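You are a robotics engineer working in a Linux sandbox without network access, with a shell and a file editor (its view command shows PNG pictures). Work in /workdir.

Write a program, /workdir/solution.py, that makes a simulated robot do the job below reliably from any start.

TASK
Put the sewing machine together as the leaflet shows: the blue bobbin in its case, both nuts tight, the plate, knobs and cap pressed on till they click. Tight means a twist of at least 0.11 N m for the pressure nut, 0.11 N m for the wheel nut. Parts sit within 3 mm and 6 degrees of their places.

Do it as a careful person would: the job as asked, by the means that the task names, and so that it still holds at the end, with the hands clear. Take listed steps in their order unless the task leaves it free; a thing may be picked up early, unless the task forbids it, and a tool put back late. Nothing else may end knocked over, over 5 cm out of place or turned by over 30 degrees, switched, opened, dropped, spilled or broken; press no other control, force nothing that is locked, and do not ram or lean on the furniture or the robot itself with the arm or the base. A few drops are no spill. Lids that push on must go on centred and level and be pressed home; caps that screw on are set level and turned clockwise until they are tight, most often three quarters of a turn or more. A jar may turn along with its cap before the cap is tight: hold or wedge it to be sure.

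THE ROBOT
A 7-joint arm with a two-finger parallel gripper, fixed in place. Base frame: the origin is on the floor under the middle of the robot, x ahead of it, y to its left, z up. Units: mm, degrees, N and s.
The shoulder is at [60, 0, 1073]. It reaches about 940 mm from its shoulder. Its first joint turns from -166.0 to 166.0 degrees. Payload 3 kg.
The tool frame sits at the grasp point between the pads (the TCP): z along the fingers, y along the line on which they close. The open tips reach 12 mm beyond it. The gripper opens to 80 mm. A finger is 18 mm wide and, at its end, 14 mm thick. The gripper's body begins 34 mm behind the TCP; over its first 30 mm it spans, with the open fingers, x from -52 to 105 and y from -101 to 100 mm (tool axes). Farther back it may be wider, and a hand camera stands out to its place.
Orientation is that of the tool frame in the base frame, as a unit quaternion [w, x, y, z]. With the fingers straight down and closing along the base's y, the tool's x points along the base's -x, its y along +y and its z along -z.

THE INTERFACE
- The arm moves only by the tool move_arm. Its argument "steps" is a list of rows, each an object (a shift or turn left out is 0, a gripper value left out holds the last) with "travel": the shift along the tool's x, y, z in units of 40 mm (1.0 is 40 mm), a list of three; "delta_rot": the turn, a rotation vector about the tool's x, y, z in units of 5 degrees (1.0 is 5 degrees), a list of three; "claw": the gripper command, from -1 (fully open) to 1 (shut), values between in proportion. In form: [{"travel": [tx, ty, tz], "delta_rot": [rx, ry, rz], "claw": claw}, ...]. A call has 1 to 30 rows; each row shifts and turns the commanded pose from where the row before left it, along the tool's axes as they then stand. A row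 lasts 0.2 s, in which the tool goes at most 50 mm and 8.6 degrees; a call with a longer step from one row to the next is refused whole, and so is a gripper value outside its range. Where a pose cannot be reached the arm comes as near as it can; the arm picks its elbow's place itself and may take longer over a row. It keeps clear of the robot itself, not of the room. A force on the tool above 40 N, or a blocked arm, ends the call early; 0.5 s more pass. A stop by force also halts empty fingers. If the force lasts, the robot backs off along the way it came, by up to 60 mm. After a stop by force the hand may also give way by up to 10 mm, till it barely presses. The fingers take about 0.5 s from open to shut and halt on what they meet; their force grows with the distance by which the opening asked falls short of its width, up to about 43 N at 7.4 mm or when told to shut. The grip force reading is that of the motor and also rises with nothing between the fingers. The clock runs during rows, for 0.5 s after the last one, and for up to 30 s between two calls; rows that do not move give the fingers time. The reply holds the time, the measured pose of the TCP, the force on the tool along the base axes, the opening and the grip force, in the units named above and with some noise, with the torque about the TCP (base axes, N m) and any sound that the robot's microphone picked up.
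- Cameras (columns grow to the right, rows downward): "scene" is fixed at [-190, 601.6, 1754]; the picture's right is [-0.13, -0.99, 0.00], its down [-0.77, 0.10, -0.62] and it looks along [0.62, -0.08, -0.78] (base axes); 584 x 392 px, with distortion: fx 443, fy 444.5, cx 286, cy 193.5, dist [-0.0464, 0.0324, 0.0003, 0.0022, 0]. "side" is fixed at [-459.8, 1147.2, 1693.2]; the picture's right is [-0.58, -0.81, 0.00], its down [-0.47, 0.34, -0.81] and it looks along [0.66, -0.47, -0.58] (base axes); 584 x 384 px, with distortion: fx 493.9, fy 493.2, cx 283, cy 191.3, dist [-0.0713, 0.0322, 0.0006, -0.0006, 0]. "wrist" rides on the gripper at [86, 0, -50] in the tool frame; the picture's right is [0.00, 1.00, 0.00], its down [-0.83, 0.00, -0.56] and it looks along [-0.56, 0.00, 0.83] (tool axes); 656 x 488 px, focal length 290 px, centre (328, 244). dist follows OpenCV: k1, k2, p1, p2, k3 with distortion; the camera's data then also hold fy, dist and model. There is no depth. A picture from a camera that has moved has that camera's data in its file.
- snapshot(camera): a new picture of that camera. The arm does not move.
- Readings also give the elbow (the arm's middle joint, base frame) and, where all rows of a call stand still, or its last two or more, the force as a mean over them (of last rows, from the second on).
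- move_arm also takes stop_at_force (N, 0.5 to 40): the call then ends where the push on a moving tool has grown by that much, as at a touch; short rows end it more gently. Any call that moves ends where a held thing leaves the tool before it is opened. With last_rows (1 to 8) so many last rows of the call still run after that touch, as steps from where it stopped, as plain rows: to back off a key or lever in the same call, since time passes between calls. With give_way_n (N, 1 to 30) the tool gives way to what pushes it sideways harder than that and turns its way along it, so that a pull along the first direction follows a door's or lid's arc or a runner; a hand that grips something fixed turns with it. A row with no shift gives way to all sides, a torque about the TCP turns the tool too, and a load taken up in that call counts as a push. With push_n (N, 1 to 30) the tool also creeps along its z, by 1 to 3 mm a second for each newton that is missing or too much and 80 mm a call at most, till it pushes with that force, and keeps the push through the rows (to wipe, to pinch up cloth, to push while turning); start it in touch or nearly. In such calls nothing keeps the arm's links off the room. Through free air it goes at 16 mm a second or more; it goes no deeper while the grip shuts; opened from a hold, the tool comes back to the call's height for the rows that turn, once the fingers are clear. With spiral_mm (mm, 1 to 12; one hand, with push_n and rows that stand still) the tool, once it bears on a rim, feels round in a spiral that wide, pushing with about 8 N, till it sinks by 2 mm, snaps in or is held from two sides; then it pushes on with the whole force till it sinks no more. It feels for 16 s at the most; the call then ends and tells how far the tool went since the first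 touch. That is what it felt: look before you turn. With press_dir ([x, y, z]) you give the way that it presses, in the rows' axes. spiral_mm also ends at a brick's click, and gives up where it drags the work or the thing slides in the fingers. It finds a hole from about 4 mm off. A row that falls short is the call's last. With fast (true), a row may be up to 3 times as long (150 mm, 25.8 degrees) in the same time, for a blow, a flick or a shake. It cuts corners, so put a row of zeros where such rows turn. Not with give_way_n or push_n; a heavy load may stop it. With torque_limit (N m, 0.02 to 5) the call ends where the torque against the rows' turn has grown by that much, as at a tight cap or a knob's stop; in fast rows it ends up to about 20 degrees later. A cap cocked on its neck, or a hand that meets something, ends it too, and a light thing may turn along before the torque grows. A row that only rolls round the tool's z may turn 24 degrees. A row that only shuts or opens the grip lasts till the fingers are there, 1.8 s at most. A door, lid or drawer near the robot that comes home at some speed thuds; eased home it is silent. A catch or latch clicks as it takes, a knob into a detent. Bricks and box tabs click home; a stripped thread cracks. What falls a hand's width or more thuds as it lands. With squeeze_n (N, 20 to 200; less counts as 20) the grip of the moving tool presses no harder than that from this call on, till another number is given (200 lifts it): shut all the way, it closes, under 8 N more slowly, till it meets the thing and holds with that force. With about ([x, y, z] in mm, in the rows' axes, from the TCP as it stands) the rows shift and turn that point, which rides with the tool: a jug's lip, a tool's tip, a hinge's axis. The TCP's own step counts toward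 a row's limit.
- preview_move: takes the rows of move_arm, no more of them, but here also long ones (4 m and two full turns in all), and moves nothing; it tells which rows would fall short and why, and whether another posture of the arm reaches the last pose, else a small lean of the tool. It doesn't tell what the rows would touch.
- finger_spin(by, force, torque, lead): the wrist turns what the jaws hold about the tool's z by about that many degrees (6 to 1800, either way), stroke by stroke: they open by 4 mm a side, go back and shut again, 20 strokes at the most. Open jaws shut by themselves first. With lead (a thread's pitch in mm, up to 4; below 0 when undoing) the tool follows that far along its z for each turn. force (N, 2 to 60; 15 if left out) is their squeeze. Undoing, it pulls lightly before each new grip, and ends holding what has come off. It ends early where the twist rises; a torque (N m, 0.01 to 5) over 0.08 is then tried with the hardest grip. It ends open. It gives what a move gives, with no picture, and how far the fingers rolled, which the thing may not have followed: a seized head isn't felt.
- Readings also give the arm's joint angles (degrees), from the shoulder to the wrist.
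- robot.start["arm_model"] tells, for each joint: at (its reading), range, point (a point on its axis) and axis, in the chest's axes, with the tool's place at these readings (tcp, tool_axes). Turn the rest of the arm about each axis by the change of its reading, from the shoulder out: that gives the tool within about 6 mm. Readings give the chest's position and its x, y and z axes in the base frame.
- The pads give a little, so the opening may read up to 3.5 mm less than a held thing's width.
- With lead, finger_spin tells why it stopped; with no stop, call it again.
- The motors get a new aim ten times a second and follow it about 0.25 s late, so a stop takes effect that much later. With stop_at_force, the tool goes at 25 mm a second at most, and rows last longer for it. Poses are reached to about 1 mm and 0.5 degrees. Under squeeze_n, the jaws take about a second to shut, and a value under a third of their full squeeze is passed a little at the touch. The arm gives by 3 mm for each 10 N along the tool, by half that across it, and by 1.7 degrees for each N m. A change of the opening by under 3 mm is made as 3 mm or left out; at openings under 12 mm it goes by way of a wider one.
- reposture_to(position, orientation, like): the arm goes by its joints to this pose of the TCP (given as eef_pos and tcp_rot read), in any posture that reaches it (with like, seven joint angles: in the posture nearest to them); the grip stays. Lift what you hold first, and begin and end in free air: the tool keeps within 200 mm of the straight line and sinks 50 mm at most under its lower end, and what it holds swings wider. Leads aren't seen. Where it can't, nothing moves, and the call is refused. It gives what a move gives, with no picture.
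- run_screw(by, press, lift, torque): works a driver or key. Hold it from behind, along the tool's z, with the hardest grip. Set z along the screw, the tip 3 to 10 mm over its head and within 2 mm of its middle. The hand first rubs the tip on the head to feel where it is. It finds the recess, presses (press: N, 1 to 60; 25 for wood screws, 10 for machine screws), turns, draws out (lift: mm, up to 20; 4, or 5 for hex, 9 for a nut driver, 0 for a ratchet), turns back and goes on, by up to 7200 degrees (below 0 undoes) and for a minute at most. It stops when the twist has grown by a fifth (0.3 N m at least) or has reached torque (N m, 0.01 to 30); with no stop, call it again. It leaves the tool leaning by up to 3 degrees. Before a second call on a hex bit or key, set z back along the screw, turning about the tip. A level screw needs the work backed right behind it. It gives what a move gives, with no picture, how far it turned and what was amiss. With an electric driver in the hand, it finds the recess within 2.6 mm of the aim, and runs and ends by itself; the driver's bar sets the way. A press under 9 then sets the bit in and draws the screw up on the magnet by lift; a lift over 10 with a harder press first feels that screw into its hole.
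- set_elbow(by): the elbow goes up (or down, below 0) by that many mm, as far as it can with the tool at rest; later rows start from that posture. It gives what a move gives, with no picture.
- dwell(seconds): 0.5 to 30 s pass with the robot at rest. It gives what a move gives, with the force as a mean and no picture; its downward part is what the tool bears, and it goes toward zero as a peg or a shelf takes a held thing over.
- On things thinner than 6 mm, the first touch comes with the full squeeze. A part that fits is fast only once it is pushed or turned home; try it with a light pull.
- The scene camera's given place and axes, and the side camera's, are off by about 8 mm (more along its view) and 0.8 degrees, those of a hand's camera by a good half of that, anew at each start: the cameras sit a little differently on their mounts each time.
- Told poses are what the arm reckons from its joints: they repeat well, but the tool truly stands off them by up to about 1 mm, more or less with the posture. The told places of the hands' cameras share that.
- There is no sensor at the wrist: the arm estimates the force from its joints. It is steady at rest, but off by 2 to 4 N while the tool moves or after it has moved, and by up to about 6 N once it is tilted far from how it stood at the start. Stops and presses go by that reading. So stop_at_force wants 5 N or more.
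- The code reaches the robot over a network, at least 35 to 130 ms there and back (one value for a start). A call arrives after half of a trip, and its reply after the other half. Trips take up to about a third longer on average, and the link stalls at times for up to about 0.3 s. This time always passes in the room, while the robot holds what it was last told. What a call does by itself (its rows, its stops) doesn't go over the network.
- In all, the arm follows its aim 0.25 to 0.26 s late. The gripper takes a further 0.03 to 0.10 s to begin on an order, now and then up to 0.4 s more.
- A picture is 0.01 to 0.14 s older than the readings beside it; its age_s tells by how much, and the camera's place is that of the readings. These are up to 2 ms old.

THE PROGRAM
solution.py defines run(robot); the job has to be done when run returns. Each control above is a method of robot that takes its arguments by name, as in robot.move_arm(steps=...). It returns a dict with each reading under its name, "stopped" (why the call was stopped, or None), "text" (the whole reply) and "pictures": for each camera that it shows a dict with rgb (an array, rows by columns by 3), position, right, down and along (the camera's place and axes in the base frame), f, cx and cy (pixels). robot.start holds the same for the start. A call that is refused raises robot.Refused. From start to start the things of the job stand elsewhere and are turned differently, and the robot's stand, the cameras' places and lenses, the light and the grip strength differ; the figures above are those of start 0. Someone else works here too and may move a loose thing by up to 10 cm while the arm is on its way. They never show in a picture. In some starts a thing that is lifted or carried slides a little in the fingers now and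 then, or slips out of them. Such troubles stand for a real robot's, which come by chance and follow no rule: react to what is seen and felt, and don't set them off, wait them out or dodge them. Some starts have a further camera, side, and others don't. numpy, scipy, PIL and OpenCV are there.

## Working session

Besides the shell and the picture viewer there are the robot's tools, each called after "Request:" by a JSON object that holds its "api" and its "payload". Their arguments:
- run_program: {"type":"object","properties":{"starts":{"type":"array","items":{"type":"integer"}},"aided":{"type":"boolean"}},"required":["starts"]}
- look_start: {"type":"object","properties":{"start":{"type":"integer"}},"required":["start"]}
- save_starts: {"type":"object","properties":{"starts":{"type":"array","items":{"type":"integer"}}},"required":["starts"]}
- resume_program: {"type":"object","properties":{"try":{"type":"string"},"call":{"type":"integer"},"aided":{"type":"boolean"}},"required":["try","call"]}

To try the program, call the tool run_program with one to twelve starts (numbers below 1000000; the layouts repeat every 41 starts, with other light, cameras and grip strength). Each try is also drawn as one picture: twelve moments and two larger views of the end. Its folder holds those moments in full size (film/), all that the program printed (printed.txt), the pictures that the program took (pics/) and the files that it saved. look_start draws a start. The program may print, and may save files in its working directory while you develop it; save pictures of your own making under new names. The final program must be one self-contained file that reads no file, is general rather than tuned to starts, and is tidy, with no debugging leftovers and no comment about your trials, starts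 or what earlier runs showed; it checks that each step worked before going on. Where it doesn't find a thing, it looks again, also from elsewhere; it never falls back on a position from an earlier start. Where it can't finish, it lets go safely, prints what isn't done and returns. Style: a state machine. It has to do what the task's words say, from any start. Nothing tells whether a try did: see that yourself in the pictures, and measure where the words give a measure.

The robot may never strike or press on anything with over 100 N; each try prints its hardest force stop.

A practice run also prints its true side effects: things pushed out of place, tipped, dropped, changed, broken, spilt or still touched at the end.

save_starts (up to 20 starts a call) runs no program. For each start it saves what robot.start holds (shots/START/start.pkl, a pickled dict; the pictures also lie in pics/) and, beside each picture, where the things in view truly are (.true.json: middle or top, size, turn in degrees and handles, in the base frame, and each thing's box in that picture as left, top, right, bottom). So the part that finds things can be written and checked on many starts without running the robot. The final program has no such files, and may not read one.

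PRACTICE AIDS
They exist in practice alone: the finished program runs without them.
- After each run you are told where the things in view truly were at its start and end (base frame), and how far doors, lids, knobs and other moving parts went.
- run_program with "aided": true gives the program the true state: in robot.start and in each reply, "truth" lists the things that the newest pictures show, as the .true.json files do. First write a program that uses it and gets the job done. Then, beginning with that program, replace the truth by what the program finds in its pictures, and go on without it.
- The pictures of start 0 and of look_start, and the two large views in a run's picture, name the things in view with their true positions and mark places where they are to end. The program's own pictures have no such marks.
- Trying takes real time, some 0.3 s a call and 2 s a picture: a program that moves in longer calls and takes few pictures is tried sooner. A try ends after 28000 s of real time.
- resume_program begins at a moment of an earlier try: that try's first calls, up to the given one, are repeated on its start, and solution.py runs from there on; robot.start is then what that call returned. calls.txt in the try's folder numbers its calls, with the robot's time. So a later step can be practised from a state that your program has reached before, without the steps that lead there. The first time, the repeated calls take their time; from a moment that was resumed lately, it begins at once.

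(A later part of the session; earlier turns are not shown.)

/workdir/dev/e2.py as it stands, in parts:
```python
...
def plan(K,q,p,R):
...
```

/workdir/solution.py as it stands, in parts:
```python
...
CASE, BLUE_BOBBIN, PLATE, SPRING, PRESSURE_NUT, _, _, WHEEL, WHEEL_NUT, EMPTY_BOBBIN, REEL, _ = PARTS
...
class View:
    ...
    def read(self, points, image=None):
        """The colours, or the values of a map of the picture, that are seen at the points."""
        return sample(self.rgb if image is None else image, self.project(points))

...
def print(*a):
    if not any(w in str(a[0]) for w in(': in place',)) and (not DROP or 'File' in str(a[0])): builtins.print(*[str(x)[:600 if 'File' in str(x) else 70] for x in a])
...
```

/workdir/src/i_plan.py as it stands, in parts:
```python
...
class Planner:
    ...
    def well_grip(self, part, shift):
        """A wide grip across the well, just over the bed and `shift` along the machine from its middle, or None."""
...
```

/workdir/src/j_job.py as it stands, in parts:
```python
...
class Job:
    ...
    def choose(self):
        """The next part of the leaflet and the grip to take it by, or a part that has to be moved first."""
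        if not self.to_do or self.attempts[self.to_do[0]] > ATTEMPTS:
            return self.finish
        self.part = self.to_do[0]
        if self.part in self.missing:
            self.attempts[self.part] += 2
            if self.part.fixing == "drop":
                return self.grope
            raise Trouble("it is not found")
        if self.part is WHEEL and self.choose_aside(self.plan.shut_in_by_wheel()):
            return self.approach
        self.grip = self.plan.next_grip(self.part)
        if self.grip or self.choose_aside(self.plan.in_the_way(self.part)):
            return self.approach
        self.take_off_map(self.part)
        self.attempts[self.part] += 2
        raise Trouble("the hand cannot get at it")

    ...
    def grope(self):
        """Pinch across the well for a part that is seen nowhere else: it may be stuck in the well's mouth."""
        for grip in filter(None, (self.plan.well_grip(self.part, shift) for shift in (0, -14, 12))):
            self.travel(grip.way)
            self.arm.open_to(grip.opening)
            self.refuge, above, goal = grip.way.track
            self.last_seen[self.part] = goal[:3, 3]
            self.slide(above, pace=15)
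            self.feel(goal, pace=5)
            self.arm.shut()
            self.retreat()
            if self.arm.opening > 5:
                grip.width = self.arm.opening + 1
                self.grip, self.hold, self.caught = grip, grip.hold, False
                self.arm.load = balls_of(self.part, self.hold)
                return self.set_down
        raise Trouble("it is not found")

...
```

```bash
cd /workdir; cat src/i_plan.py src/d_arm.py; cat dev/well.py; cat dev/spy.py
```

```text
# ---------------------------------------------------------------- planning grips

HOVER = 55.0        # over a grip on the table
STANDOFF = 40.0     # from where a part meets the machine
SLACK = 14.0        # by which the fingers open wider than a part
CAMERA = np.array([86.0, 0, -50])
STROKES = (45, 30, 20)  # to either side, of a leaning hand that turns a nut
YAWS = np.arange(0, 360, 15)
FINE_YAWS = np.arange(0, 360, 5)
# The hand's lean and tilt, how far aside and ahead of the part it is, and how deep it takes it.
PLAIN_PINCHES = lattice((0, 15, 30, 45, 55), (0,), (0,), (0,), (16, 8))
TIGHT_PINCHES = lattice((0, 12, 15, 18, 21, 25, 30, 35, 40, 48), (0, 3, -3, 6, -6),
                        (0, 13, -13, 25, -25), (0, -4), (10, 4))
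# The hand's lean as it takes a fallen part, and how far it swings before setting it down.
RIGHTING = ((-30, 80), (50, -80), (-22, 74), (42, -74))


@dataclass
class Way:
    """Tool poses to go through; the arm travels to the first one in the posture `joints`."""
    cost: float
    track: np.ndarray
    joints: np.ndarray


@dataclass
class Grip:
    way: Way
    hold: np.ndarray    # the part in the tool's frame
    width: float
    opening: float
    mount: Way = None   # to its seat, if it can be mounted from this grip
    slant: float = 0.0  # at which it is otherwise to be set down


def is_axial(hold):
    """Whether a part is held along the tool's z."""
    return hold[2, 2] < -0.99


def on_its_axis(part, T):
    """Whether a part at T is on its post or over its seat."""
    local = inv(part.seat) @ T
    return norm(local[:2, 3]) < 4 and local[2, 2] > 0.95


class Planner:
    """Knows where the parts are, and finds ways for the arm among them."""

    def __init__(self, arm):
        self.arm = arm
        self.loose = {}
        self.mounted = []

    def solids(self, but=None, margin=0):
        poses = {**self.loose, **{part: part.seat for part in self.mounted}}
        return [solid for part, T in poses.items() if part is not but for solid in solids_of(part, T, margin)]

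    def obstacles(self, but=None):
        return MACHINE + ROOM + self.solids(but)

    def best_way(self, tracks, balls, obstacles, least=2.5, extra=0.0, near=None):
        """The easiest of the tracks (tracks x poses) on which the balls keep `least` from the obstacles, or None.

        `near` is the posture at the other end of a carry, which should be short.
        """
        tracks, room = np.array(tracks), np.full(len(tracks), np.inf)
        free = np.flatnonzero(self.arm.kinematics.within_reach(tracks).all(1))
        for tools in tracks.swapaxes(0, 1)[::-1]:
            if len(free):
                gaps = tool_gap(tools[free], balls, obstacles), tool_gap(tools[free], HAND, [TABLE])
                room[free] = np.min([room[free], *gaps], 0)
                free = free[room[free] > least]
        if not len(free):
            return None
        index, q, cost = self.arm.kinematics.follow(tracks[free], obstacles + [TABLE])
        if not len(index):
            return None
        index = free[index]
        cost = cost + (np.maximum(15 - room[index], 0) / 6) ** 2 + np.broadcast_to(extra, len(tracks))[index]
        cost += np.abs(q - self.arm.joints).max(1) / 200 if near is None else np.abs(q - near).max(1) / 70
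        return Way(cost.min(), tracks[index[cost.argmin()]], q[cost.argmin()])

    def table_way(self, T, hold, opening, yaws, obstacles, near=None):
        """Down to a part that rests at T, or is to rest there, with a view of it if that can be had."""
        goals = T @ np.array([turn(Z * yaw) for yaw in yaws]) @ inv(hold)
        tracks = np.array([pose(Z * height) for height in (HOVER, 25, 0)]) @ goals[:, None]
        eyes = tracks[..., :3, :3] @ CAMERA + tracks[..., :3, 3]
        hidden = np.any([solid.hides(T[:3, 3] + Z * 6, eyes) for solid in obstacles], 0)
        balls = np.vstack([HAND, fingers(opening) - (0, 0, 2, 0)])
        return self.best_way(tracks, balls, obstacles, extra=hidden @ (2.0, 0, 1.0), near=near)

    def seat_way(self, part, hold, near=None):
        """Along a part's axis to its seat; best with no weight pulling it round between the pads."""
        stations = [(part.entry + STANDOFF, 0), (part.entry, 0), (part.rest if part.fixing == "drop" else 0, 0)]
        strokes = (0,)
        if part.fixing == "screw" and not is_axial(hold):
            strokes = STROKES
            stations += [(0, share) for share in (-0.5, -1, -0.5, 0, 0.5, 1)]
        yaws = (180,) if part in (CASE, BLUE_BOBBIN, PLATE) else YAWS
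        tracks = np.array([[part.seat @ pose(Z * height) @ turn(Z * (yaw + share * stroke)) @ inv(hold)
                            for height, share in stations] for stroke in strokes for yaw in yaws])
        pull = (tracks[:, 0] @ hold)[:, 2, 0] ** 2 * (12 if part is WHEEL else 0.5)
        shortness = np.repeat(np.arange(len(strokes)) * 1.5, len(yaws))
        return self.best_way(tracks, HAND, self.obstacles(part), extra=shortness + pull, near=near)

    def direct_grip(self, part, T, obstacles):
        """The best grip from which a part that stands at T can be mounted, or None."""
        best, least = None, np.inf
        yaws = (0, 180) if part is PLATE else YAWS
        for rank, lean in enumerate(part.leans):
            hold, opening = inv(grip_pose(part, lean)), part.width + SLACK
            mount = rank < least and self.seat_way(part, hold)
            way = mount and self.table_way(T, hold, opening, yaws, obstacles, mount.joints)
            if way and way.cost + mount.cost + rank < least:
                best, least = Grip(way, hold, part.width, opening, mount), way.cost + mount.cost + rank
        return best

    def shifting_grip(self, part, T, obstacles):
        """A grip by which a part that rests at T can at least be taken to a handier place, or None."""
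        slant, low = slant_of(T), part.tips if part in (PLATE, WHEEL) else 1.5
        place = T @ inv(resting(part, slant))
        best, least = None, np.inf
        for pinches, any_yaw, slack in ((PLAIN_PINCHES, YAWS, SLACK), (TIGHT_PINCHES, FINE_YAWS, 8)):
            for (order, (width, yaws, high)), pinched in product(enumerate(takes(part, slant, any_yaw)), pinches):
                lean, tilt, aside, ahead, depth = pinched
                opening = width + slack + 2 * abs(aside)
                rank = order ** 2 * 0.7 + lean / 30 + abs(tilt) / 10 + abs(aside) / 25 + abs(ahead) / 8 + 4 / depth
                poses = rank < least and opening <= 80 and pinch(low, high, width, opening, *pinched)
                way = poses and self.table_way(place, inv(poses[0]), opening, yaws, obstacles)
                if way and way.cost + rank < least:
                    hold = inv(way.track[-1] @ inv(poses[0]) @ poses[1]) @ T
                    best, least = Grip(way, hold, width, opening, slant=slant), way.cost + rank
            if least < 7:
                break
        return best

    def righting_grip(self, part, T, obstacles):
        """A grip by which a part on its side or upside down can be turned a quarter nearer to upright, or None."""
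        best, least = None, np.inf
        place = T @ inv(resting(part, slant_of(T)))
        for rank, (lean, swing) in enumerate(RIGHTING):
            slant = np.sign(swing) * slant_of(T)
            grip = turning_grip(part, slant + lean, (slant, slant - swing))
            yaws = YAWS if abs(slant) == 180 else (180 * (swing < 0),)
            way = self.table_way(place, inv(resting(part, slant) @ grip), part.width + SLACK, yaws, obstacles)
            if way and way.cost + rank < least:
                best, least = Grip(way, inv(grip), part.width, part.width + SLACK, slant=slant - swing), way.cost + rank
        return best

    def seat_grip(self, part, T):
        """A grip on a part that is on its post but not yet fast, or None."""
        height = (inv(part.seat) @ T)[2, 3]
        for lean in part.leans if part.fixing != "drop" or height > part.rest - 1 else ():
            hold = inv(grip_pose(part, lean))
            mount = self.seat_way(part, hold)
            if mount:
                track = [pose(part.seat[:3, 2] * (stop - part.entry)) @ mount.track[1]
                         for stop in (part.entry + STANDOFF, height + 20, height)]
                return Grip(Way(mount.cost, np.array(track), mount.joints), hold, part.width, part.width + 8, mount)
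        return None

    def well_grip(self, part, shift):
        """A wide grip across the well, just over the bed and `shift` along the machine from its middle, or None."""
        T = upright(WELL[0] + shift, WELL[1], BED_HEIGHT + 0.8 - part.tips)
        for lean in (0, -5, -10, -15, -20):
            hold = inv(grip_pose(part, lean))
            way = self.table_way(T, hold, 80, (180,), self.obstacles(part))
            if way:
                return Grip(way, hold, part.width, 80)
        return None

    def best_grip(self, part, T, obstacles):
        """A grip that gets a part at T mounted, or nearer to upright."""
        return (self.righting_grip if slant_of(T) else self.direct_grip)(part, T, obstacles)

    def next_grip(self, part):
        """The grip that brings a loose part furthest toward its seat, or None."""
        T, obstacles = self.loose[part], self.obstacles(part)
        if on_its_axis(part, T):
            return self.seat_grip(part, T)
        if part in (PLATE, WHEEL) and slant_of(T):
            return None
        grip = self.best_grip(part, T, obstacles) or self.shifting_grip(part, T, obstacles)
        if grip and grip.mount:
            grip.mount = self.seat_way(part, grip.hold, grip.way.joints)
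        return grip

    def in_the_way(self, part):
        """The loose parts that keep the hand from this one."""
        fixed = MACHINE + ROOM + [solid for other in self.mounted for solid in solids_of(other, other.seat)]
        grip = self.shifting_grip(part, self.loose[part], fixed)
        return [other for other, T in self.loose.items() if grip and other is not part
                and tool_gap(grip.way.track, np.vstack([HAND, fingers(grip.opening)]), solids_of(other, T)).min() < 5]

    def shut_in_by_wheel(self):
        """The loose parts that will be hard to get at once the wheel is on."""
        wheel = solids_of(WHEEL, WHEEL.seat) + solids_of(WHEEL_NUT, WHEEL_NUT.seat)
        return [part for part, T in self.loose.items() if part is not WHEEL and norm(T[:2, 3] - WHEEL.seat[:2, 3]) < 260
                and not self.best_grip(part, T, MACHINE + ROOM + wheel)]

    def free_spots(self, part):
        """Places on the table for a part, the handiest first, and away from the part that is due."""
        due = next(other for other in PARTS if other not in self.mounted)
        crowd = self.obstacles(part) + (solids_of(due, self.loose[due], 70) if due in self.loose else [])
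        spots = lattice(np.arange(-420, 421, 20), np.arange(TABLE_FRONT + 45 + part.radius, 1, 15), (10,))
        room = np.min([solid.distance(spots) for solid in crowd], 0) - part.radius
        reach = norm((spots - self.arm.kinematics.shoulder)[:, :2], axis=1)
        far = norm((spots - self.arm.aim[:3, 3])[:, :2], axis=1)
        safety = np.minimum(room, 60) + np.minimum(spots[:, 1] - TABLE_FRONT, 90) / 2
        score = np.where(room > 20, safety - np.abs(reach - 520) / 8 - far / 8, -np.inf)
        while np.isfinite(score.max()):
            spot = spots[score.argmax()]
            score[norm(spots - spot, axis=1) < 55] = -np.inf
            yield spot * (1, 1, 0)

    def handy_place(self, part, hold, grip):
        """A way to set a held part down where it is easy to take."""
        obstacles = self.obstacles(part)
        later = obstacles + solids_of(WHEEL, WHEEL.seat) * (PARTS.index(part) > PARTS.index(WHEEL))
        hold = hold @ inv(resting(part, grip.slant))
        settled = turn(Z * 180 * (grip.slant < 0)) @ resting(part, abs(90 * round(grip.slant / 90)))
        turns = [YAWS]
        if part is PLATE or slant_of(settled) == 90:
            turns = [(yaw,) for yaw in range(0, 360, 30)]
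        best, least = None, np.inf
        for count, spot in enumerate(self.free_spots(part)):
            for yaws in turns:
                way = self.table_way(pose(spot), hold, grip.width + SLACK, yaws, obstacles, self.arm.joints)
                again = way and self.best_grip(part, way.track[-1] @ hold @ settled, later)
                if again and way.cost / 2 + again.way.cost < least:
                    best, least = way, way.cost / 2 + again.way.cost
            if least < 5 + count:
                break
        if not best:
            raise Trouble("there is no free place to set it down")
        return best

# ---------------------------------------------------------------- the arm

def told_tool(reading):
    w, x, y, z = reading["tcp_rot"]
    return pose(reading["eef_pos"], Rotation.from_quat([x, y, z, w]).as_matrix())


def legs(a, b):
    """In how many calls to go from one posture to another, so that the arm keeps to the line between them."""
    return np.ceil(np.abs((b - a) / (40, 30, 40, 40, 60, 60, 150)).max(-1) + 1e-6)


def cheapest_path(nodes, risk, roomy):
    """The postures, by their numbers, through which to get from the first to the second; or None."""
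    seconds = 0.65 * legs(nodes[:, None], nodes) + np.abs(nodes[:, None] - nodes).max(-1) / 40
    queue, reached = [(0.0, 0.0, True, [0])], set()
    while queue:
        estimate, cost, weighed, path = heappop(queue)
        if path[-1] in reached:
            continue
        a, b = nodes[path[-2:][0]], nodes[path[-1]]
        q = np.linspace(a, b, int(np.abs((b - a) * (1, 1, 1, 1, 0.5, 0.5, 0.3)).max() / 2.5) + 4)
        if not weighed:
            extra = risk(q)
            heappush(queue, (estimate + extra, cost + extra, True, path))
        elif len(path) == 1 or all(roomy(q[k::4]).all() for k in (2, 0, 1, 3)):
            if path[-1] == 1:
                return path
            reached.add(path[-1])
            for node in set(range(len(nodes))) - reached:
                further = cost + seconds[path[-1], node]
                heappush(queue, (further + 1.5 * seconds[node, 1] * (node != 1), further, False, path + [node]))
    return None


class Arm:
    """Moves the arm, keeps track of the pose it was told, and steers round the obstacles."""

    def __init__(self, robot):
        self.robot = robot
        self.reading = robot.start
        self.calibration = Calibration(robot.start)
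        self.origin = np.eye(4)
        self.kinematics = Kinematics(robot.start, self.origin)
        self.aim = self.tool
        self.unload()
        self.sounds = []
        self.dice = np.random.default_rng(0)

    def unload(self):
        self.load = np.zeros((0, 4))    # balls round what the hand holds
        self.lever = np.zeros(3)        # the direction in which its weight must not pull

    def work_in(self, origin):
        self.aim = inv(origin) @ self.origin @ self.aim
        self.origin = origin
        self.kinematics = Kinematics(self.robot.start, origin)

    @property
    def tool(self):
        return inv(self.origin) @ self.calibration.bias(self.joints) @ told_tool(self.reading)

    @property
    def joints(self):
        return np.array(self.reading["joint angles"])

    @property
    def opening(self):
        return self.reading["grip_width"]

    @property
    def force(self):
        return np.array(self.reading["ft_force"]) @ self.origin[:3, :3]

    @property
    def torque(self):
        return np.array(self.reading["ft_torque"]) @ self.origin[:3, :3]

    def note(self, reply):
        """Keep a reply's readings and sounds; tells why the call was stopped, if it was."""
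        self.reading = reply
        self.sounds += re.findall(r"[a-z]+", str(reply.get("heard") or ""))
        return reply["stopped"]

    def send(self, rows, **options):
        return self.note(self.robot.move_arm(steps=rows, **options))

    def glide(self, *goals, pace=20.0, swing=6.0, **options):
        """Go through the poses in straight lines, by `pace` mm a row; tells why it stopped, if it did."""
        stations = [self.aim]
        for goal in goals:
            start = stations[-1]
            whole = inv(start) @ goal
            count = int(np.ceil(max(norm(whole[:3, 3]) / pace, norm(turn_of(whole)) / swing, 1e-6)))
            stations += [between(start, goal, k / count) for k in range(1, count + 1)]
        for first in range(0, len(stations) - 1, 30):
            leg = np.array(stations[first:first + 31])
            steps = inv(leg[:-1]) @ leg[1:]
            rows = [{"travel": (step[:3, 3] / 40).tolist(), "delta_rot": (turn_of(step) / 5).tolist()}
                    for step in steps]
            stopped = self.send(rows, **options)
            self.aim = self.nearest_on(leg) if stopped else leg[-1]
            if stopped:
                return stopped
        return None

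    def nearest_on(self, stations):
        """A stopped call leaves the commanded pose on its line, as far along as the tool got."""
        shares = np.linspace(0, 1, 21)
        line = np.array([between(a, b, share) for a, b in zip(stations, stations[1:]) for share in shares])
        off = inv(line) @ self.tool
        distance = np.hypot(norm(off[:, :3, 3], axis=1), norm(turn_of(off), axis=1))
        return line[distance.argmin()] if distance.min() < 3 else self.tool

    def open_to(self, width):
        self.send([{"claw": float(np.clip(1 - width / 40, -1, 1))}])

    def shut(self, squeeze=200):
        self.send([{"claw": 1.0}, {}], squeeze_n=squeeze)

    def gaps(self, q, obstacles):
        """How much room the arm, the hand and its load have in each posture."""
        tools = self.kinematics.forward(q)
        balls = np.vstack([HAND, fingers(self.opening), self.load])
        return np.minimum(self.kinematics.arm_gap(q, obstacles), tool_gap(tools, balls, obstacles))

    def waypoints(self, ends, scatter):
        """Postures over and in front of the straight way between two, with the load's lever level."""
        grid = lattice(np.linspace(0, 1, 6), (0, -90, -180), (0, 50, 110, 190, 300))
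        seeds = ends[0] + grid[:, :1] * (ends[1] - ends[0]) + self.dice.normal(0, scatter, (len(grid), 7))
        goals, places = self.kinematics.forward(seeds), self.kinematics.forward(ends)[:, :3, 3]
        goals[:, :3, 3] = places[0] + grid[:, :1] * (places[1] - places[0]) + grid * (0, 1, 1)
        lever = goals[:, :3, :3] @ self.lever
        levelling = unit(np.cross(Z, lever) + 1e-9) * np.arcsin(lever[:, 2:])
        goals[:, :3, :3] = Rotation.from_rotvec(levelling).as_matrix() @ goals[:, :3, :3]
        q = self.kinematics.solve(goals, seeds, rounds=10)[0]
        return np.clip(q, self.kinematics.low + 10, self.kinematics.high - 10)

    def route(self, end, obstacles):
        """Postures that lead to `end` on straight lines in joint space: quickly, and with room to spare."""
        ends = np.array([self.joints, end])
        places, room = self.kinematics.forward(ends)[:, :3, 3], self.gaps(ends, obstacles)

        def roomy(q):
            away = norm(self.kinematics.forward(q)[:, None, :3, 3] - places, axis=2)
            return self.gaps(q, obstacles) >= np.minimum((np.minimum(room * 0.7, room - 1) + away * 0.15).min(1), 35)

        def risk(q):
            """In seconds: a load is to be carried low, over the table and with no pull on its lever."""
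            tools = self.kinematics.forward(q)
            high, out = tools[:, 2, 3].max() - places[:, 2].max(), TABLE_FRONT + 50 - tools[:, 1, 3].min()
            pull = np.abs(tools[:, 2, :3] @ self.lever).max() - 0.45
            return np.maximum([high / 80, out / 25, pull * 40], 0).sum() if len(self.load) else 0

        nodes = ends
        for scatter in (0, 10, 20, 35):
            more = self.waypoints(ends, scatter)
            nodes = np.vstack([nodes, more[roomy(more)]])
            path = cheapest_path(nodes, risk, roomy)
            if path:
                return nodes[path[1:]]
        raise Trouble("no free way for the arm")

    def travel(self, goal, q, obstacles):
        """Go to the pose `goal` in the posture q."""
        here = self.joints
        for corner in self.route(q, obstacles):
            for station in np.linspace(here, corner, int(legs(here, corner)) + 1)[1:]:
                self.reposture(goal if np.allclose(station, q) else self.kinematics.forward(station)[0], station)
            here = corner

    def reposture(self, goal, q, splits=2):
        in_base = inv(self.calibration.bias(q)) @ self.origin @ goal
        x, y, z, w = Rotation.from_matrix(in_base[:3, :3]).as_quat().tolist()
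        try:
            stopped = self.note(self.robot.reposture_to(position=in_base[:3, 3].tolist(), orientation=[w, x, y, z],
                                                        like=q.tolist()))
        except self.robot.Refused:
            if not splits:
                raise
            halfway = (self.joints + q) / 2
            self.reposture(self.kinematics.forward(halfway)[0], halfway, splits - 1)
            return self.reposture(goal, q, splits - 1)
        self.aim = self.tool if stopped else goal
        if stopped:
            raise Trouble(f"the arm was stopped on its way: {stopped}")
DROP={'bobbin case':1,'wound bobbin':1,'cover plate':1}; ONLY=tuple(DROP); MAXCALLS=1100
def _bring(s):
    if s.dropped[s.part]<DROP.get(s.part.name,0):
        s.travel(s.grip.mount); a=s.rng.uniform(0,2*np.pi); r=s.rng.uniform(4,22)
        off=np.array([-abs(np.cos(a))*r,np.sin(a)*r,s.rng.uniform(0,15)]); s.slide(pose(off)@s.arm.aim); s.drop()
    return Job.bring(s)
Spy.bring=_bring
Spy.finish=Job.finish


# ---- development only
import pickle, traceback, time
np.set_printoptions(suppress=True,precision=2,linewidth=220)
STATES=('find_machine','survey','search','search_seat','choose','approach','grasp','grope','lift','set_down','bring','aim','insert','press','spin','stroke','release','verify','back_off','give_up','finish')
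DROP={}; ONLY=(); MAXCALLS=1400
_identify=identify
def identify(views,place,radius,parts,missing,screens):
    r=_identify(views,place,radius,parts,missing,screens)
    if r[1] and (r[0]>.22 or parts is not missing):
        c,tilt=SPY.true(r[1]); m=carry(r[2],r[1].middle)
        SPY.say('     ',('suspect' if parts is missing else 'EXAMINED'),r[1].name,len(views),'v r%.0f'%radius,'%.2f'%r[0],m.round(),slant_of(r[2]),'true',c.round(),tilt)
    return r
_fit=fit_outline; FITS=[]
def fit_outline(views,part,T,freedom,solids=(),step=1.0):
    r=_fit(views,part,T,freedom,solids,step)
    if SPY.state in('approach','grasp','aim','verify'): FITS.append((SPY.state,part.name,round(float(r[1]),2),(inv(T)@r[0])[:3,3].round(1),len(SPY.log)-1,freedom[2]))
    return r
class Spy(Job):
    def __init__(s,robot):
        global SPY; SPY=s
        s.log=[]; s.truth={}; s.state=''; s.calls=0; s.shots=0; s.lines=[]; s.trace=[]; s.t_lift=0; s.dropped=Counter(); s.skipped=[]; s.info=''
        s.rng=np.random.default_rng(int(abs(robot.start['pictures']['wrist']['rgb'].astype(int).sum())))
        Job.__init__(s,Tap(robot,s))
    @property
    def to_do(s): return [p for p in PARTS if p not in s.plan.mounted and (not ONLY or p.name in ONLY or s.state=='survey')]
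    def say(s,*a): s.lines.append(' '.join(str(x) for x in a))
    def snap(s):
        v=Job.snap(s); d=s.robot.last
        s.log.append(dict(name=s.state+(' '+s.part.name if s.part else ''),pic={k:x for k,x in d['pictures']['wrist'].items() if k!='rgb'},reading={k:v.reading[k] for k in('eef_pos','tcp_rot','grip_width','joint angles')},shot=s.shots,aim=s.arm.aim,truth=d.get('truth'),origin=s.arm.origin,hold=s.hold,loose={p.name:T for p,T in s.plan.loose.items()},mounted=[p.name for p in s.plan.mounted],call=s.calls))
        for t in d.get('truth') or []:
            o=s.truth.get(t['name']); s.truth[t['name']]=t
            if o and (norm(np.subtract(o['centre'],t['centre']))>2.5 or abs(o['tilt']-t['tilt'])>5) and not (s.part and t['name']==s.part.name and s.state in('aim','verify')):
                s.say('   !moved',t['name'],carry(inv(s.arm.origin),o['centre']).round(),'->',carry(inv(s.arm.origin),t['centre']).round(),'tilt',t['tilt'],'in',s.state)
        return v
    def true(s,p): t=s.truth.get(p.name); return (carry(inv(s.arm.origin),t['centre']),t['tilt']) if t else (np.zeros(3),-1)
    def in_seat(s,part,views,highest):
        h=Job.in_seat(s,part,views,highest); views=[v for v in views if carry(inv(part.seat),v.eye)[2]>part.height]; T,sc=fit_outline(views,part,part.seat@pose(Z*highest/2),(1,1,highest/2+4,0,0,0)); c,tilt=s.true(part)
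        s.info=f'{(inv(part.seat)@T)[:3,3]} {sc:.2f} {len(views)}v true {carry(inv(part.seat),c)-part.middle} {tilt}'; return h
    def after_setback(s,t):
        s.say('   TROUBLE',s.state,str(t)[:110],s.arm.reading['time'],FITS[-1][2:5] if s.state in('approach','grasp','aim','verify') and FITS else ''); return Job.after_setback(s,t)
    def drop(s):
        s.dropped[s.part]+=1; s.say('   FORCED DROP',s.part.name,'at',s.arm.tool[:3,3].round(),'tilt %.0f'%np.degrees(np.arccos((s.arm.tool@s.hold)[2,2].clip(-1,1))))
        s.arm.open_to(s.grip.width+5); s.arm.send([{}]*3); s.arm.shut(); raise Trouble('forced drop')
    def bring(s):
        if s.dropped[s.part]<DROP.get(s.part.name,0):
            r=[s.arm.joints,*s.arm.route(s.grip.mount.joints,s.plan.obstacles()+[TABLE])]
            q=np.vstack([np.linspace(a,b,int(np.abs(a-b).max()/3)+4) for a,b in zip(r,r[1:])]); k=min(int(s.rng.uniform(0,1.25)*len(q)),len(q)-1)
            s.arm.travel(s.arm.kinematics.forward(q[k])[0],q[k],s.plan.obstacles()+[TABLE]); s.drop()
        return Job.bring(s)
    def finish(s):
        if DROP and s.to_do:
            p=s.to_do[0]; s.say('   SKIP',p.name,*s.true(p)); s.skipped.append(p.name); s.plan.loose.pop(p,None); s.plan.mounted.append(p); return s.search
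        return Job.finish(s)
    def run(s):
        for n in STATES:
            if hasattr(s,n): setattr(s,n,s.wrap(n,getattr(s,n)))
        try: Job.run(s)
        except Exception: print(traceback.format_exc()[-250:])
        finally: s.save()
        import resource; u=resource.getrusage(resource.RUSAGE_SELF); builtins.print('rss %.0f cpu %.0f'%(u.ru_maxrss/1e3,u.ru_utime+u.ru_stime))
        if s.skipped: builtins.print('skipped',s.skipped)
    def save(s):
        open('spy.txt','w').write('\n'.join(s.lines)+'\n')
        pickle.dump(dict(fits=FITS,log=s.log,trace=s.trace,origin=s.arm.origin,error=s.calibration.error,start={k:x for k,x in s.robot.start.items() if k not in('pictures','truth')},mount=s.calibration.mount),open('log.pkl','wb'))
    def wrap(s,n,f):
        def g():
            s.state=n; H=s.hold; t0=s.arm.reading['time']
            if n=='lift': s.t_lift=t0
            try: return f()
            finally:
                o=''
                if n=='survey': o=f'{s.arm.origin[:3,3]} found {len(s.plan.loose)} {s.calibration.error[6:]}'
                if n=='search' and s.arm.reading['time']>t0: o=f'took {s.arm.reading["time"]-t0:.0f} missing {[p.name for p in s.missing]}'
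                if n=='choose' and s.grip: o=f'lean {np.degrees(np.arccos(np.clip(-s.grip.hold[2,2],-1,1))):.0f} {"direct" if s.grip.mount else "ASIDE %.0f"%s.grip.slant} cost {s.grip.way.cost:.1f}'
                if n in('grasp','grope'): o=f'w{s.arm.opening} g{s.arm.reading["gripper_force"]}'
                if n=='aim' and s.hold is not None:
                    c,tilt=s.true(s.part); tr=carry(inv(s.log[-1]['aim']@H),c)-s.part.middle; est=carry(inv(H)@s.hold,s.part.middle)-s.part.middle
                    s.say('   SLID' if (tilt>=0 and norm(tr)>2) or norm(est)>2 else '   hold',s.part.name,'t%.0f'%(t0-s.t_lift),'est',est,turn_of(inv(H)@s.hold)[1].round(),'true',tr,tilt)
                if n in('insert','press') and s.hold is not None: o=f'h{s.height():.1f} F{s.arm.force@s.part.seat[:3,:3]} off{(inv(s.part.seat)@s.line)[:2,3]}'
                if n in('verify','search_seat'): o=s.info
                if len(o) or n in('set_down','back_off','spin','stroke','give_up'): s.say(f'#{s.calls} {n} {s.part.name if s.part else ""}',o)
        return g
class Tap:
    def __init__(s,robot,spy): s.r=robot; s.spy=spy; s.start=robot.start; s.Refused=robot.Refused
    def __getattr__(s,n):
        def f(**k):
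            t0=s.spy.arm.reading['time']
            if s.spy.calls>MAXCALLS: raise KeyError('call cap')
            try: s.last=d=getattr(s.r,n)(**k)
            except s.Refused as e:
                s.spy.say('   REFUSED',n,s.spy.state,str(e)[:200],s.spy.arm.joints,np.round(k.get('like',0))); raise
            s.spy.calls+=1; s.spy.shots+=k.get('camera')=='wrist'
            s.spy.trace.append((s.spy.calls,s.spy.state,s.spy.part.name if s.spy.part else '',n,{x:k[x] for x in k if x!='steps'},len(k.get('steps',())),{x:d[x] for x in d if x not in('pictures','truth','text')}))
            if 'left the tool' in str(d.get('stopped')): s.spy.say('   SLIP',s.spy.part.name,'carried %.1f..%.1f s'%(t0-s.spy.t_lift,d['time']-s.spy.t_lift),'at',carry(inv(s.spy.arm.origin),d['eef_pos']).round())
            if d.get('heard') or (d.get('stopped') and 'as much as was asked' not in d['stopped']) or 'spiral_mm' in k:
                s.spy.say(f'   #{s.spy.calls} {s.spy.state} {n}',d.get('heard') or '',(d.get('stopped') or '')[:110],{x:d[x] for x in d if x not in ('stops so far','time','eef_pos','tcp_rot','ft_force','mean force','ft_torque','gripper_force','joint angles','elbow','chest position','chest axes',"joints allow a turn about the tool's z of",'text','stopped','pictures','truth','taken','heard','grip_width')})
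            return d
        return f
import builtins
def print(*a):
    if not any(w in str(a[0]) for w in(': in place',)) and (not DROP or 'File' in str(a[0])): builtins.print(*[str(x)[:600 if 'File' in str(x) else 70] for x in a])
def run(robot): Spy(robot).run()
```

```bash
cd /workdir; ls runs | tail -40 | tr '\n' ' '; echo; grep -H SLIP runs/0[23]*/spy.txt runs/040*/spy.txt | sed 's/runs.//; s/.spy.txt://' | tail -60
```

```text
033_start36 033_start37 033_start38 034_start45 034_start46 034_start50 034_start53 034_start58 034_start64 035_start47 035_start48 035_start51 035_start82 035_start84 035_start85 036_start147 036_start148 036_start150 036_start152 036_start162 036_start163 037_start209944 037_start484929 037_start764582 037_start793791 037_start795312 037_start811113 038_start795312 039_start1 039_start3 039_start5 039_start6 039_start7 039_start9 040_start1 040_start3 040_start5 040_start6 040_start7 040_start9 
020_start24   SLIP cover plate carried 24.3..27.4 s at [-283.  -87.  129.]
022_start7   SLIP cover plate carried 1.4..2.9 s at [-320. -190.   74.]
022_start9   SLIP hand wheel carried 1.3..2.6 s at [-299. -171.   81.]
025_start24   SLIP thread reel carried 2.0..3.6 s at [ 230. -207.  240.]
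026_start12   SLIP thread reel carried 0.0..1.6 s at [ 281. -175.   89.]
029_start1   SLIP reel cap carried 0.0..1.7 s at [294.  69.  65.]
029_start8   SLIP wound bobbin carried 0.0..0.8 s at [-284.   74.   34.]
030_start16   SLIP wheel nut carried 5.9..8.2 s at [ 195. -216.  175.]
030_start18   SLIP stitch knob carried 2.0..4.9 s at [ 136. -152.  105.]
030_start20   SLIP thread reel carried 0.0..2.1 s at [454. -91.  91.]
030_start20   SLIP thread reel carried 5.7..7.2 s at [ 437. -101.   84.]
032_start33   SLIP hand wheel carried 0.0..1.9 s at [340.  25.  80.]
033_start36   SLIP cover plate carried 0.0..2.1 s at [-246. -182.   73.]
033_start36   SLIP stitch knob carried 2.0..3.6 s at [  18. -156.   82.]
033_start37   SLIP wheel nut carried 8.4..10.1 s at [266.  -9. 199.]
034_start45   SLIP pressure nut carried 0.0..2.1 s at [-303. -145.   70.]
034_start58   SLIP hand wheel carried 0.0..1.8 s at [428. -29.  83.]
035_start47   SLIP cover plate carried 1.9..4.4 s at [-264. -117.   67.]
035_start48   SLIP stitch knob carried 0.0..2.2 s at [ 224. -198.   75.]
038_start795312   SLIP wound bobbin carried 3.3..4.9 s at [-156.  -27.  110.]
039_start5   SLIP cover plate carried 0.0..1.4 s at [-290. -129.   57.]
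040_start3   SLIP bobbin case carried 144.6..145.4 s at [-154.  -12.   90.]
040_start3   SLIP bobbin case carried 259.9..261.1 s at [-155.  -12.   97.]
040_start3   SLIP bobbin case carried 374.0..375.2 s at [-154.  -12.   96.]
040_start3   SLIP bobbin case carried 488.8..489.8 s at [-154.  -12.   87.]
040_start9   SLIP wound bobbin carried 1.9..3.3 s at [-156.  -12.  111.]
```

```bash
cd /workdir; python3 - <<'E'
import re
p='src/j_job.py'; s=open(p).read()
s=s.replace('''            if self.part.fixing == "drop":
                return self.grope
''','''            if self.part is CASE:
                return self.grope
''')
s=s.replace('''"""Pinch across the well for a part that is seen nowhere else: it may be stuck in the well's mouth."""''','''"""Pinch across the well for a case that is seen nowhere else: it may be stuck in the well's mouth."""''')
s=s.replace("(self.plan.well_grip(self.part, shift) for shift in (0, -14, 12))","map(self.plan.well_grip, (0, -14, 12))")
open(p,'w').write(s)
p='src/i_plan.py'; s=open(p).read()
a=s.index('    def well_grip'); b=s.index('    def best_grip')
t=s[a:b].replace('self, part, shift','self, shift').replace('part.','CASE.').replace('(part','(CASE')
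s=s[:a]+t+s[b:]; print(t)
open(p,'w').write(s)
E
sh dev/mk.sh; awk 'length>120' solution.py; cp solution.py dev/final_v7.py; rm -rf src_v6; cp -r src src_v6; cat src/c_kin.py
```

```text
    def well_grip(self, shift):
        """A wide grip across the well, just over the bed and `shift` along the machine from its middle, or None."""
        T = upright(WELL[0] + shift, WELL[1], BED_HEIGHT + 0.8 - CASE.tips)
        for lean in (0, -5, -10, -15, -20):
            hold = inv(grip_pose(CASE, lean))
            way = self.table_way(T, hold, 80, (180,), self.obstacles(CASE))
            if way:
                return Grip(way, hold, CASE.width, 80)
        return None




# ---------------------------------------------------------------- kinematics and clearance

def shell(x0, x1, y0, y1, z0, z1, radius):
    """Balls (x, y, z, radius) that line the inside of a box."""
    spans = [np.linspace(a + radius, b - radius, int(np.ceil((b - a - 2 * radius) / (2.2 * radius))) + 1)
             for a, b in ((x0, x1), (y0, y1), (z0, z1))]
    points = lattice(*spans)
    outer = ((points == points.min(0)) | (points == points.max(0))).any(1)
    return np.column_stack([points[outer], np.full(outer.sum(), radius)])


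HAND = np.vstack([
    shell(-19, 19, -101, 101, -51, -37, 7),
    shell(-29, 29, -102, 102, -60, -43, 8),
    shell(-35, 35, -104, 104, -126, -51, 14),
    shell(-53, -26, -17, 17, -100, -44, 6),      # block opposite the camera
    shell(78, 108, -19, 19, -88, -51, 7),        # camera
    shell(28, 88, -16, 16, -112, -72, 14),       # its bracket
])
FINGER = np.vstack([
    shell(-9, 9, 0, 14, -8, 12, 3),
    shell(-10, 10, 0, 20, -22, -6, 4),
    shell(-10, 10, 0, 26, -36, -20, 5),
])
# Link, middle (from the shoulder, with all joints at zero) and radius.
ARM = np.array([
    (3, 0, 0, 100, 60), (3, 0, 0, 170, 60), (3, 0, 0, 240, 60),
    (3, 82.5, -55, 316, 60), (3, 82.5, 0, 316, 60), (3, 82.5, 55, 316, 60),
    (5, 0, 0, 390, 60), (5, 0, 0, 440, 60), (5, 0, 0, 490, 60), (5, 0, 25, 540, 52),
    (5, 0, 60, 580, 45), (5, 0, 80, 620, 40), (5, 0, 85, 660, 42), (5, 0, 70, 700, 58),
    (6, 0, 0, 700, 56), (6, -45, 0, 700, 52), (6, -88, 0, 680, 52), (6, -88, 0, 730, 50),
    (7, -88, 0, 772, 50), (7, -88, 0, 790, 47),
])


def fingers(opening):
    one = FINGER + (0, opening / 2, 0, 0)
    return np.vstack([one, one * (1, -1, 1, 1)])


def balls_of(part, T):
    """Balls that fill a part at T."""
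    size = min(part.radius, part.height / 2)
    points = np.vstack([CIRCLE[::2] * (part.radius - size) + Z * z for z in (size, part.height - size)])
    return np.column_stack([carry(T, points), np.full(len(points), size + 2)])


def gap(points, radii, obstacles):
    """The least distance from each set of balls (sets x balls x 3) to the obstacles, up to 60 mm."""
    points = points.astype(np.float32)
    low, high = points.min(1) - radii.max() - 60, points.max(1) + radii.max() + 60
    least = np.full(len(points), 60.0)
    for solid in obstacles:
        near = ((low < solid.middle + solid.reach) & (high > solid.middle - solid.reach)).all(1)
        if near.any():
            least[near] = np.minimum(least[near], (solid.distance(points[near]) - radii).min(1))
    return least


def tool_gap(tools, balls, obstacles):
    """The same for balls that ride with the tool, at each of its poses."""
    points = balls[:, :3] @ tools[:, :3, :3].transpose(0, 2, 1) + tools[:, None, :3, 3]
    return gap(points, balls[:, 3], obstacles)


class Kinematics:
    """The arm model, for many postures at once, in the frame that `origin` gives in the base."""

    def __init__(self, start, origin):
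        model = start["arm_model"]
        chest = inv(origin) @ pose(start["chest position"], square(np.array(start["chest axes"]).T))
        self.low, self.high = np.array(model["range"]).T
        self.points = carry(chest, model["point"])
        self.axes = unit(model["axis"]) @ chest[:3, :3].T
        at_zero = self.links(-np.array([model["at"]]))[0]
        self.tool = at_zero[7] @ chest @ pose(model["tcp"], square(np.array(model["tool_axes"]).T))
        self.points = np.array([carry(T, p) for T, p in zip(at_zero, self.points)])
        self.axes = np.array([T[:3, :3] @ a for T, a in zip(at_zero, self.axes)])
        self.shoulder = self.points[0]
        self.ahead = chest[:3, :3]
        self.balls = ARM[:, 1:4] @ self.ahead.T + self.shoulder
        self.mast = rod(*carry(inv(origin), [(-160, 168, 700), (-160, 168, 1650)]), 30)
        self.trunk = rod(self.shoulder - Z * 1000, self.shoulder + Z * 60, 170)

    def links(self, q):
        """How far each link is displaced by these joint angles."""
        K = np.cross(np.eye(3), self.axes[:, None])
        angle = np.radians(q)[..., None, None]
        steps = np.zeros((len(q), 7, 4, 4))
        steps[..., :3, :3] = np.eye(3) + np.sin(angle) * K + (1 - np.cos(angle)) * (K @ K)
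        steps[..., :3, 3] = self.points - (steps[..., :3, :3] @ self.points[..., None])[..., 0]
        steps[..., 3, 3] = 1
        links = [np.tile(np.eye(4), (len(q), 1, 1))]
        for j in range(7):
            links.append(links[-1] @ steps[:, j])
        return np.stack(links, 1)

    def forward(self, q):
        return self.links(np.atleast_2d(q))[:, 7] @ self.tool

    def jacobian(self, q):
        links = self.links(q)
        tools = links[:, 7] @ self.tool
        axes = (links[:, :7, :3, :3] @ self.axes[..., None])[..., 0]
        points = (links[:, :7, :3, :3] @ self.points[..., None])[..., 0] + links[:, :7, :3, 3]
        columns = np.concatenate([np.cross(axes, tools[:, None, :3, 3] - points), 200 * axes], -1)
        return tools, columns.transpose(0, 2, 1)

    def within_reach(self, tools):
        """Whether the stretched arm can bring its wrist to where these tool poses need it."""
        toward = self.shoulder - tools[..., :3, 3] + 207 * tools[..., :3, 2]
        along = (toward * tools[..., :3, 2]).sum(-1)
        return np.hypot(along, np.sqrt((toward ** 2).sum(-1) - along ** 2) - 88) < 722

    def strain(self, q):
        """How awkward a posture is: near the joints' ends, stretched, or with the elbow aside."""
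        near = np.maximum(25 - np.minimum(q - self.low, self.high - q), 0) / 12
        stretched = np.maximum(55 - q[..., 3], 0) / 15
        return (near ** 2).sum(-1) + stretched ** 2 + (q[..., 2] / 70) ** 2 + (q[..., 4] / 160) ** 2

    def solve(self, goals, q, rounds=20, relax=0):
        """Joint angles for the goals, from the seeds q; the first `relax` rounds also ease the posture."""
        q = np.array(q, float)
        low, high = self.low + 4, self.high - 4
        low[3] = 28
        for n in range(rounds + 1):
            tools, J = self.jacobian(q)
            twist = np.radians(turn_of(goals[:, :3, :3] @ tools[:, :3, :3].transpose(0, 2, 1)))
            miss = np.column_stack([goals[:, :3, 3] - tools[:, :3, 3], 200 * twist])
            size = norm(miss, axis=1)
            if n == rounds or (n >= relax and size.max() < 0.05):
                return q, size < 0.5
            miss *= np.minimum(1, 120 / (size + 1e-9))[:, None]
            ease = np.zeros_like(q)
            if n < relax:
                slope = self.strain(q[:, None] + np.eye(7)) - self.strain(q[:, None] - np.eye(7))
                ease = np.radians(np.clip(-120 * slope, -6, 6))
            free = np.ones_like(q)
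            for _ in range(2):
                Jf = J * free[:, None]
                rest = miss[..., None] - Jf @ ease[..., None]
                Jt = Jf.transpose(0, 2, 1)
                step = np.degrees((Jt @ np.linalg.solve(Jf @ Jt + 60 * np.eye(6), rest))[..., 0] + ease * free)
                free = free * ~(((q <= low) & (step < 0)) | ((q >= high) & (step > 0)))
            q = np.clip(q + step * free, low, high)

    def postures(self, goals):
        """Easy postures for the goals: which goal each one reaches, and its joint angles."""
        local = (goals[:, :3, 3] - 200 * goals[:, :3, 2] - self.shoulder) @ self.ahead
        bearing = np.degrees(np.arctan2(local[:, 1], local[:, 0]))
        seeds = np.array([(-0.7 * j3, 15, j3, 100, j5, 100, j7) for j3, j5 in ((0, 0), (35, -70), (-35, 70))
                          for j7 in (-150, -45, 60)], float)
        index = np.repeat(np.arange(len(goals)), len(seeds))
        q = np.tile(seeds, (len(goals), 1))
        q[:, 0] += bearing[index]
        q, reached = self.solve(goals[index], q, rounds=36, relax=24)
        index, q = index[reached], q[reached]
        _, distinct = np.unique(np.column_stack([index, np.round(q / 25)]), axis=0, return_index=True)
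        return index[distinct], q[distinct]

    def arm_gap(self, q, obstacles):
        links = self.links(q)[:, ARM[:, 0].astype(int)]
        points = (links[..., :3, :3] @ self.balls[..., None])[..., 0] + links[..., :3, 3]
        hand = tool_gap(self.forward(q), HAND, [self.mast, self.trunk])
        return np.minimum(gap(points, ARM[:, 4], obstacles + [self.mast]), hand)

    def follow(self, tracks, obstacles):
        """For tracks of tool poses (tracks x poses): which can be gone through, from what posture, at what cost."""
        index, first = self.postures(tracks[:, -1])
        if not len(index):
            return index, first, np.zeros(0)
        q, cost, good = first, np.zeros(len(index)), np.ones(len(index), bool)
        for k in reversed(range(tracks.shape[1])):
            before = q
            q, reached = self.solve(tracks[index, k], q)
            room = self.arm_gap(q, obstacles)
            good &= reached & (room > 12) & (np.abs(q - before).max(1) < 45)
            cost = np.maximum(cost, self.strain(q) + (np.maximum(45 - room, 0) / 15) ** 2)
        return index[good], q[good], cost[good]
```

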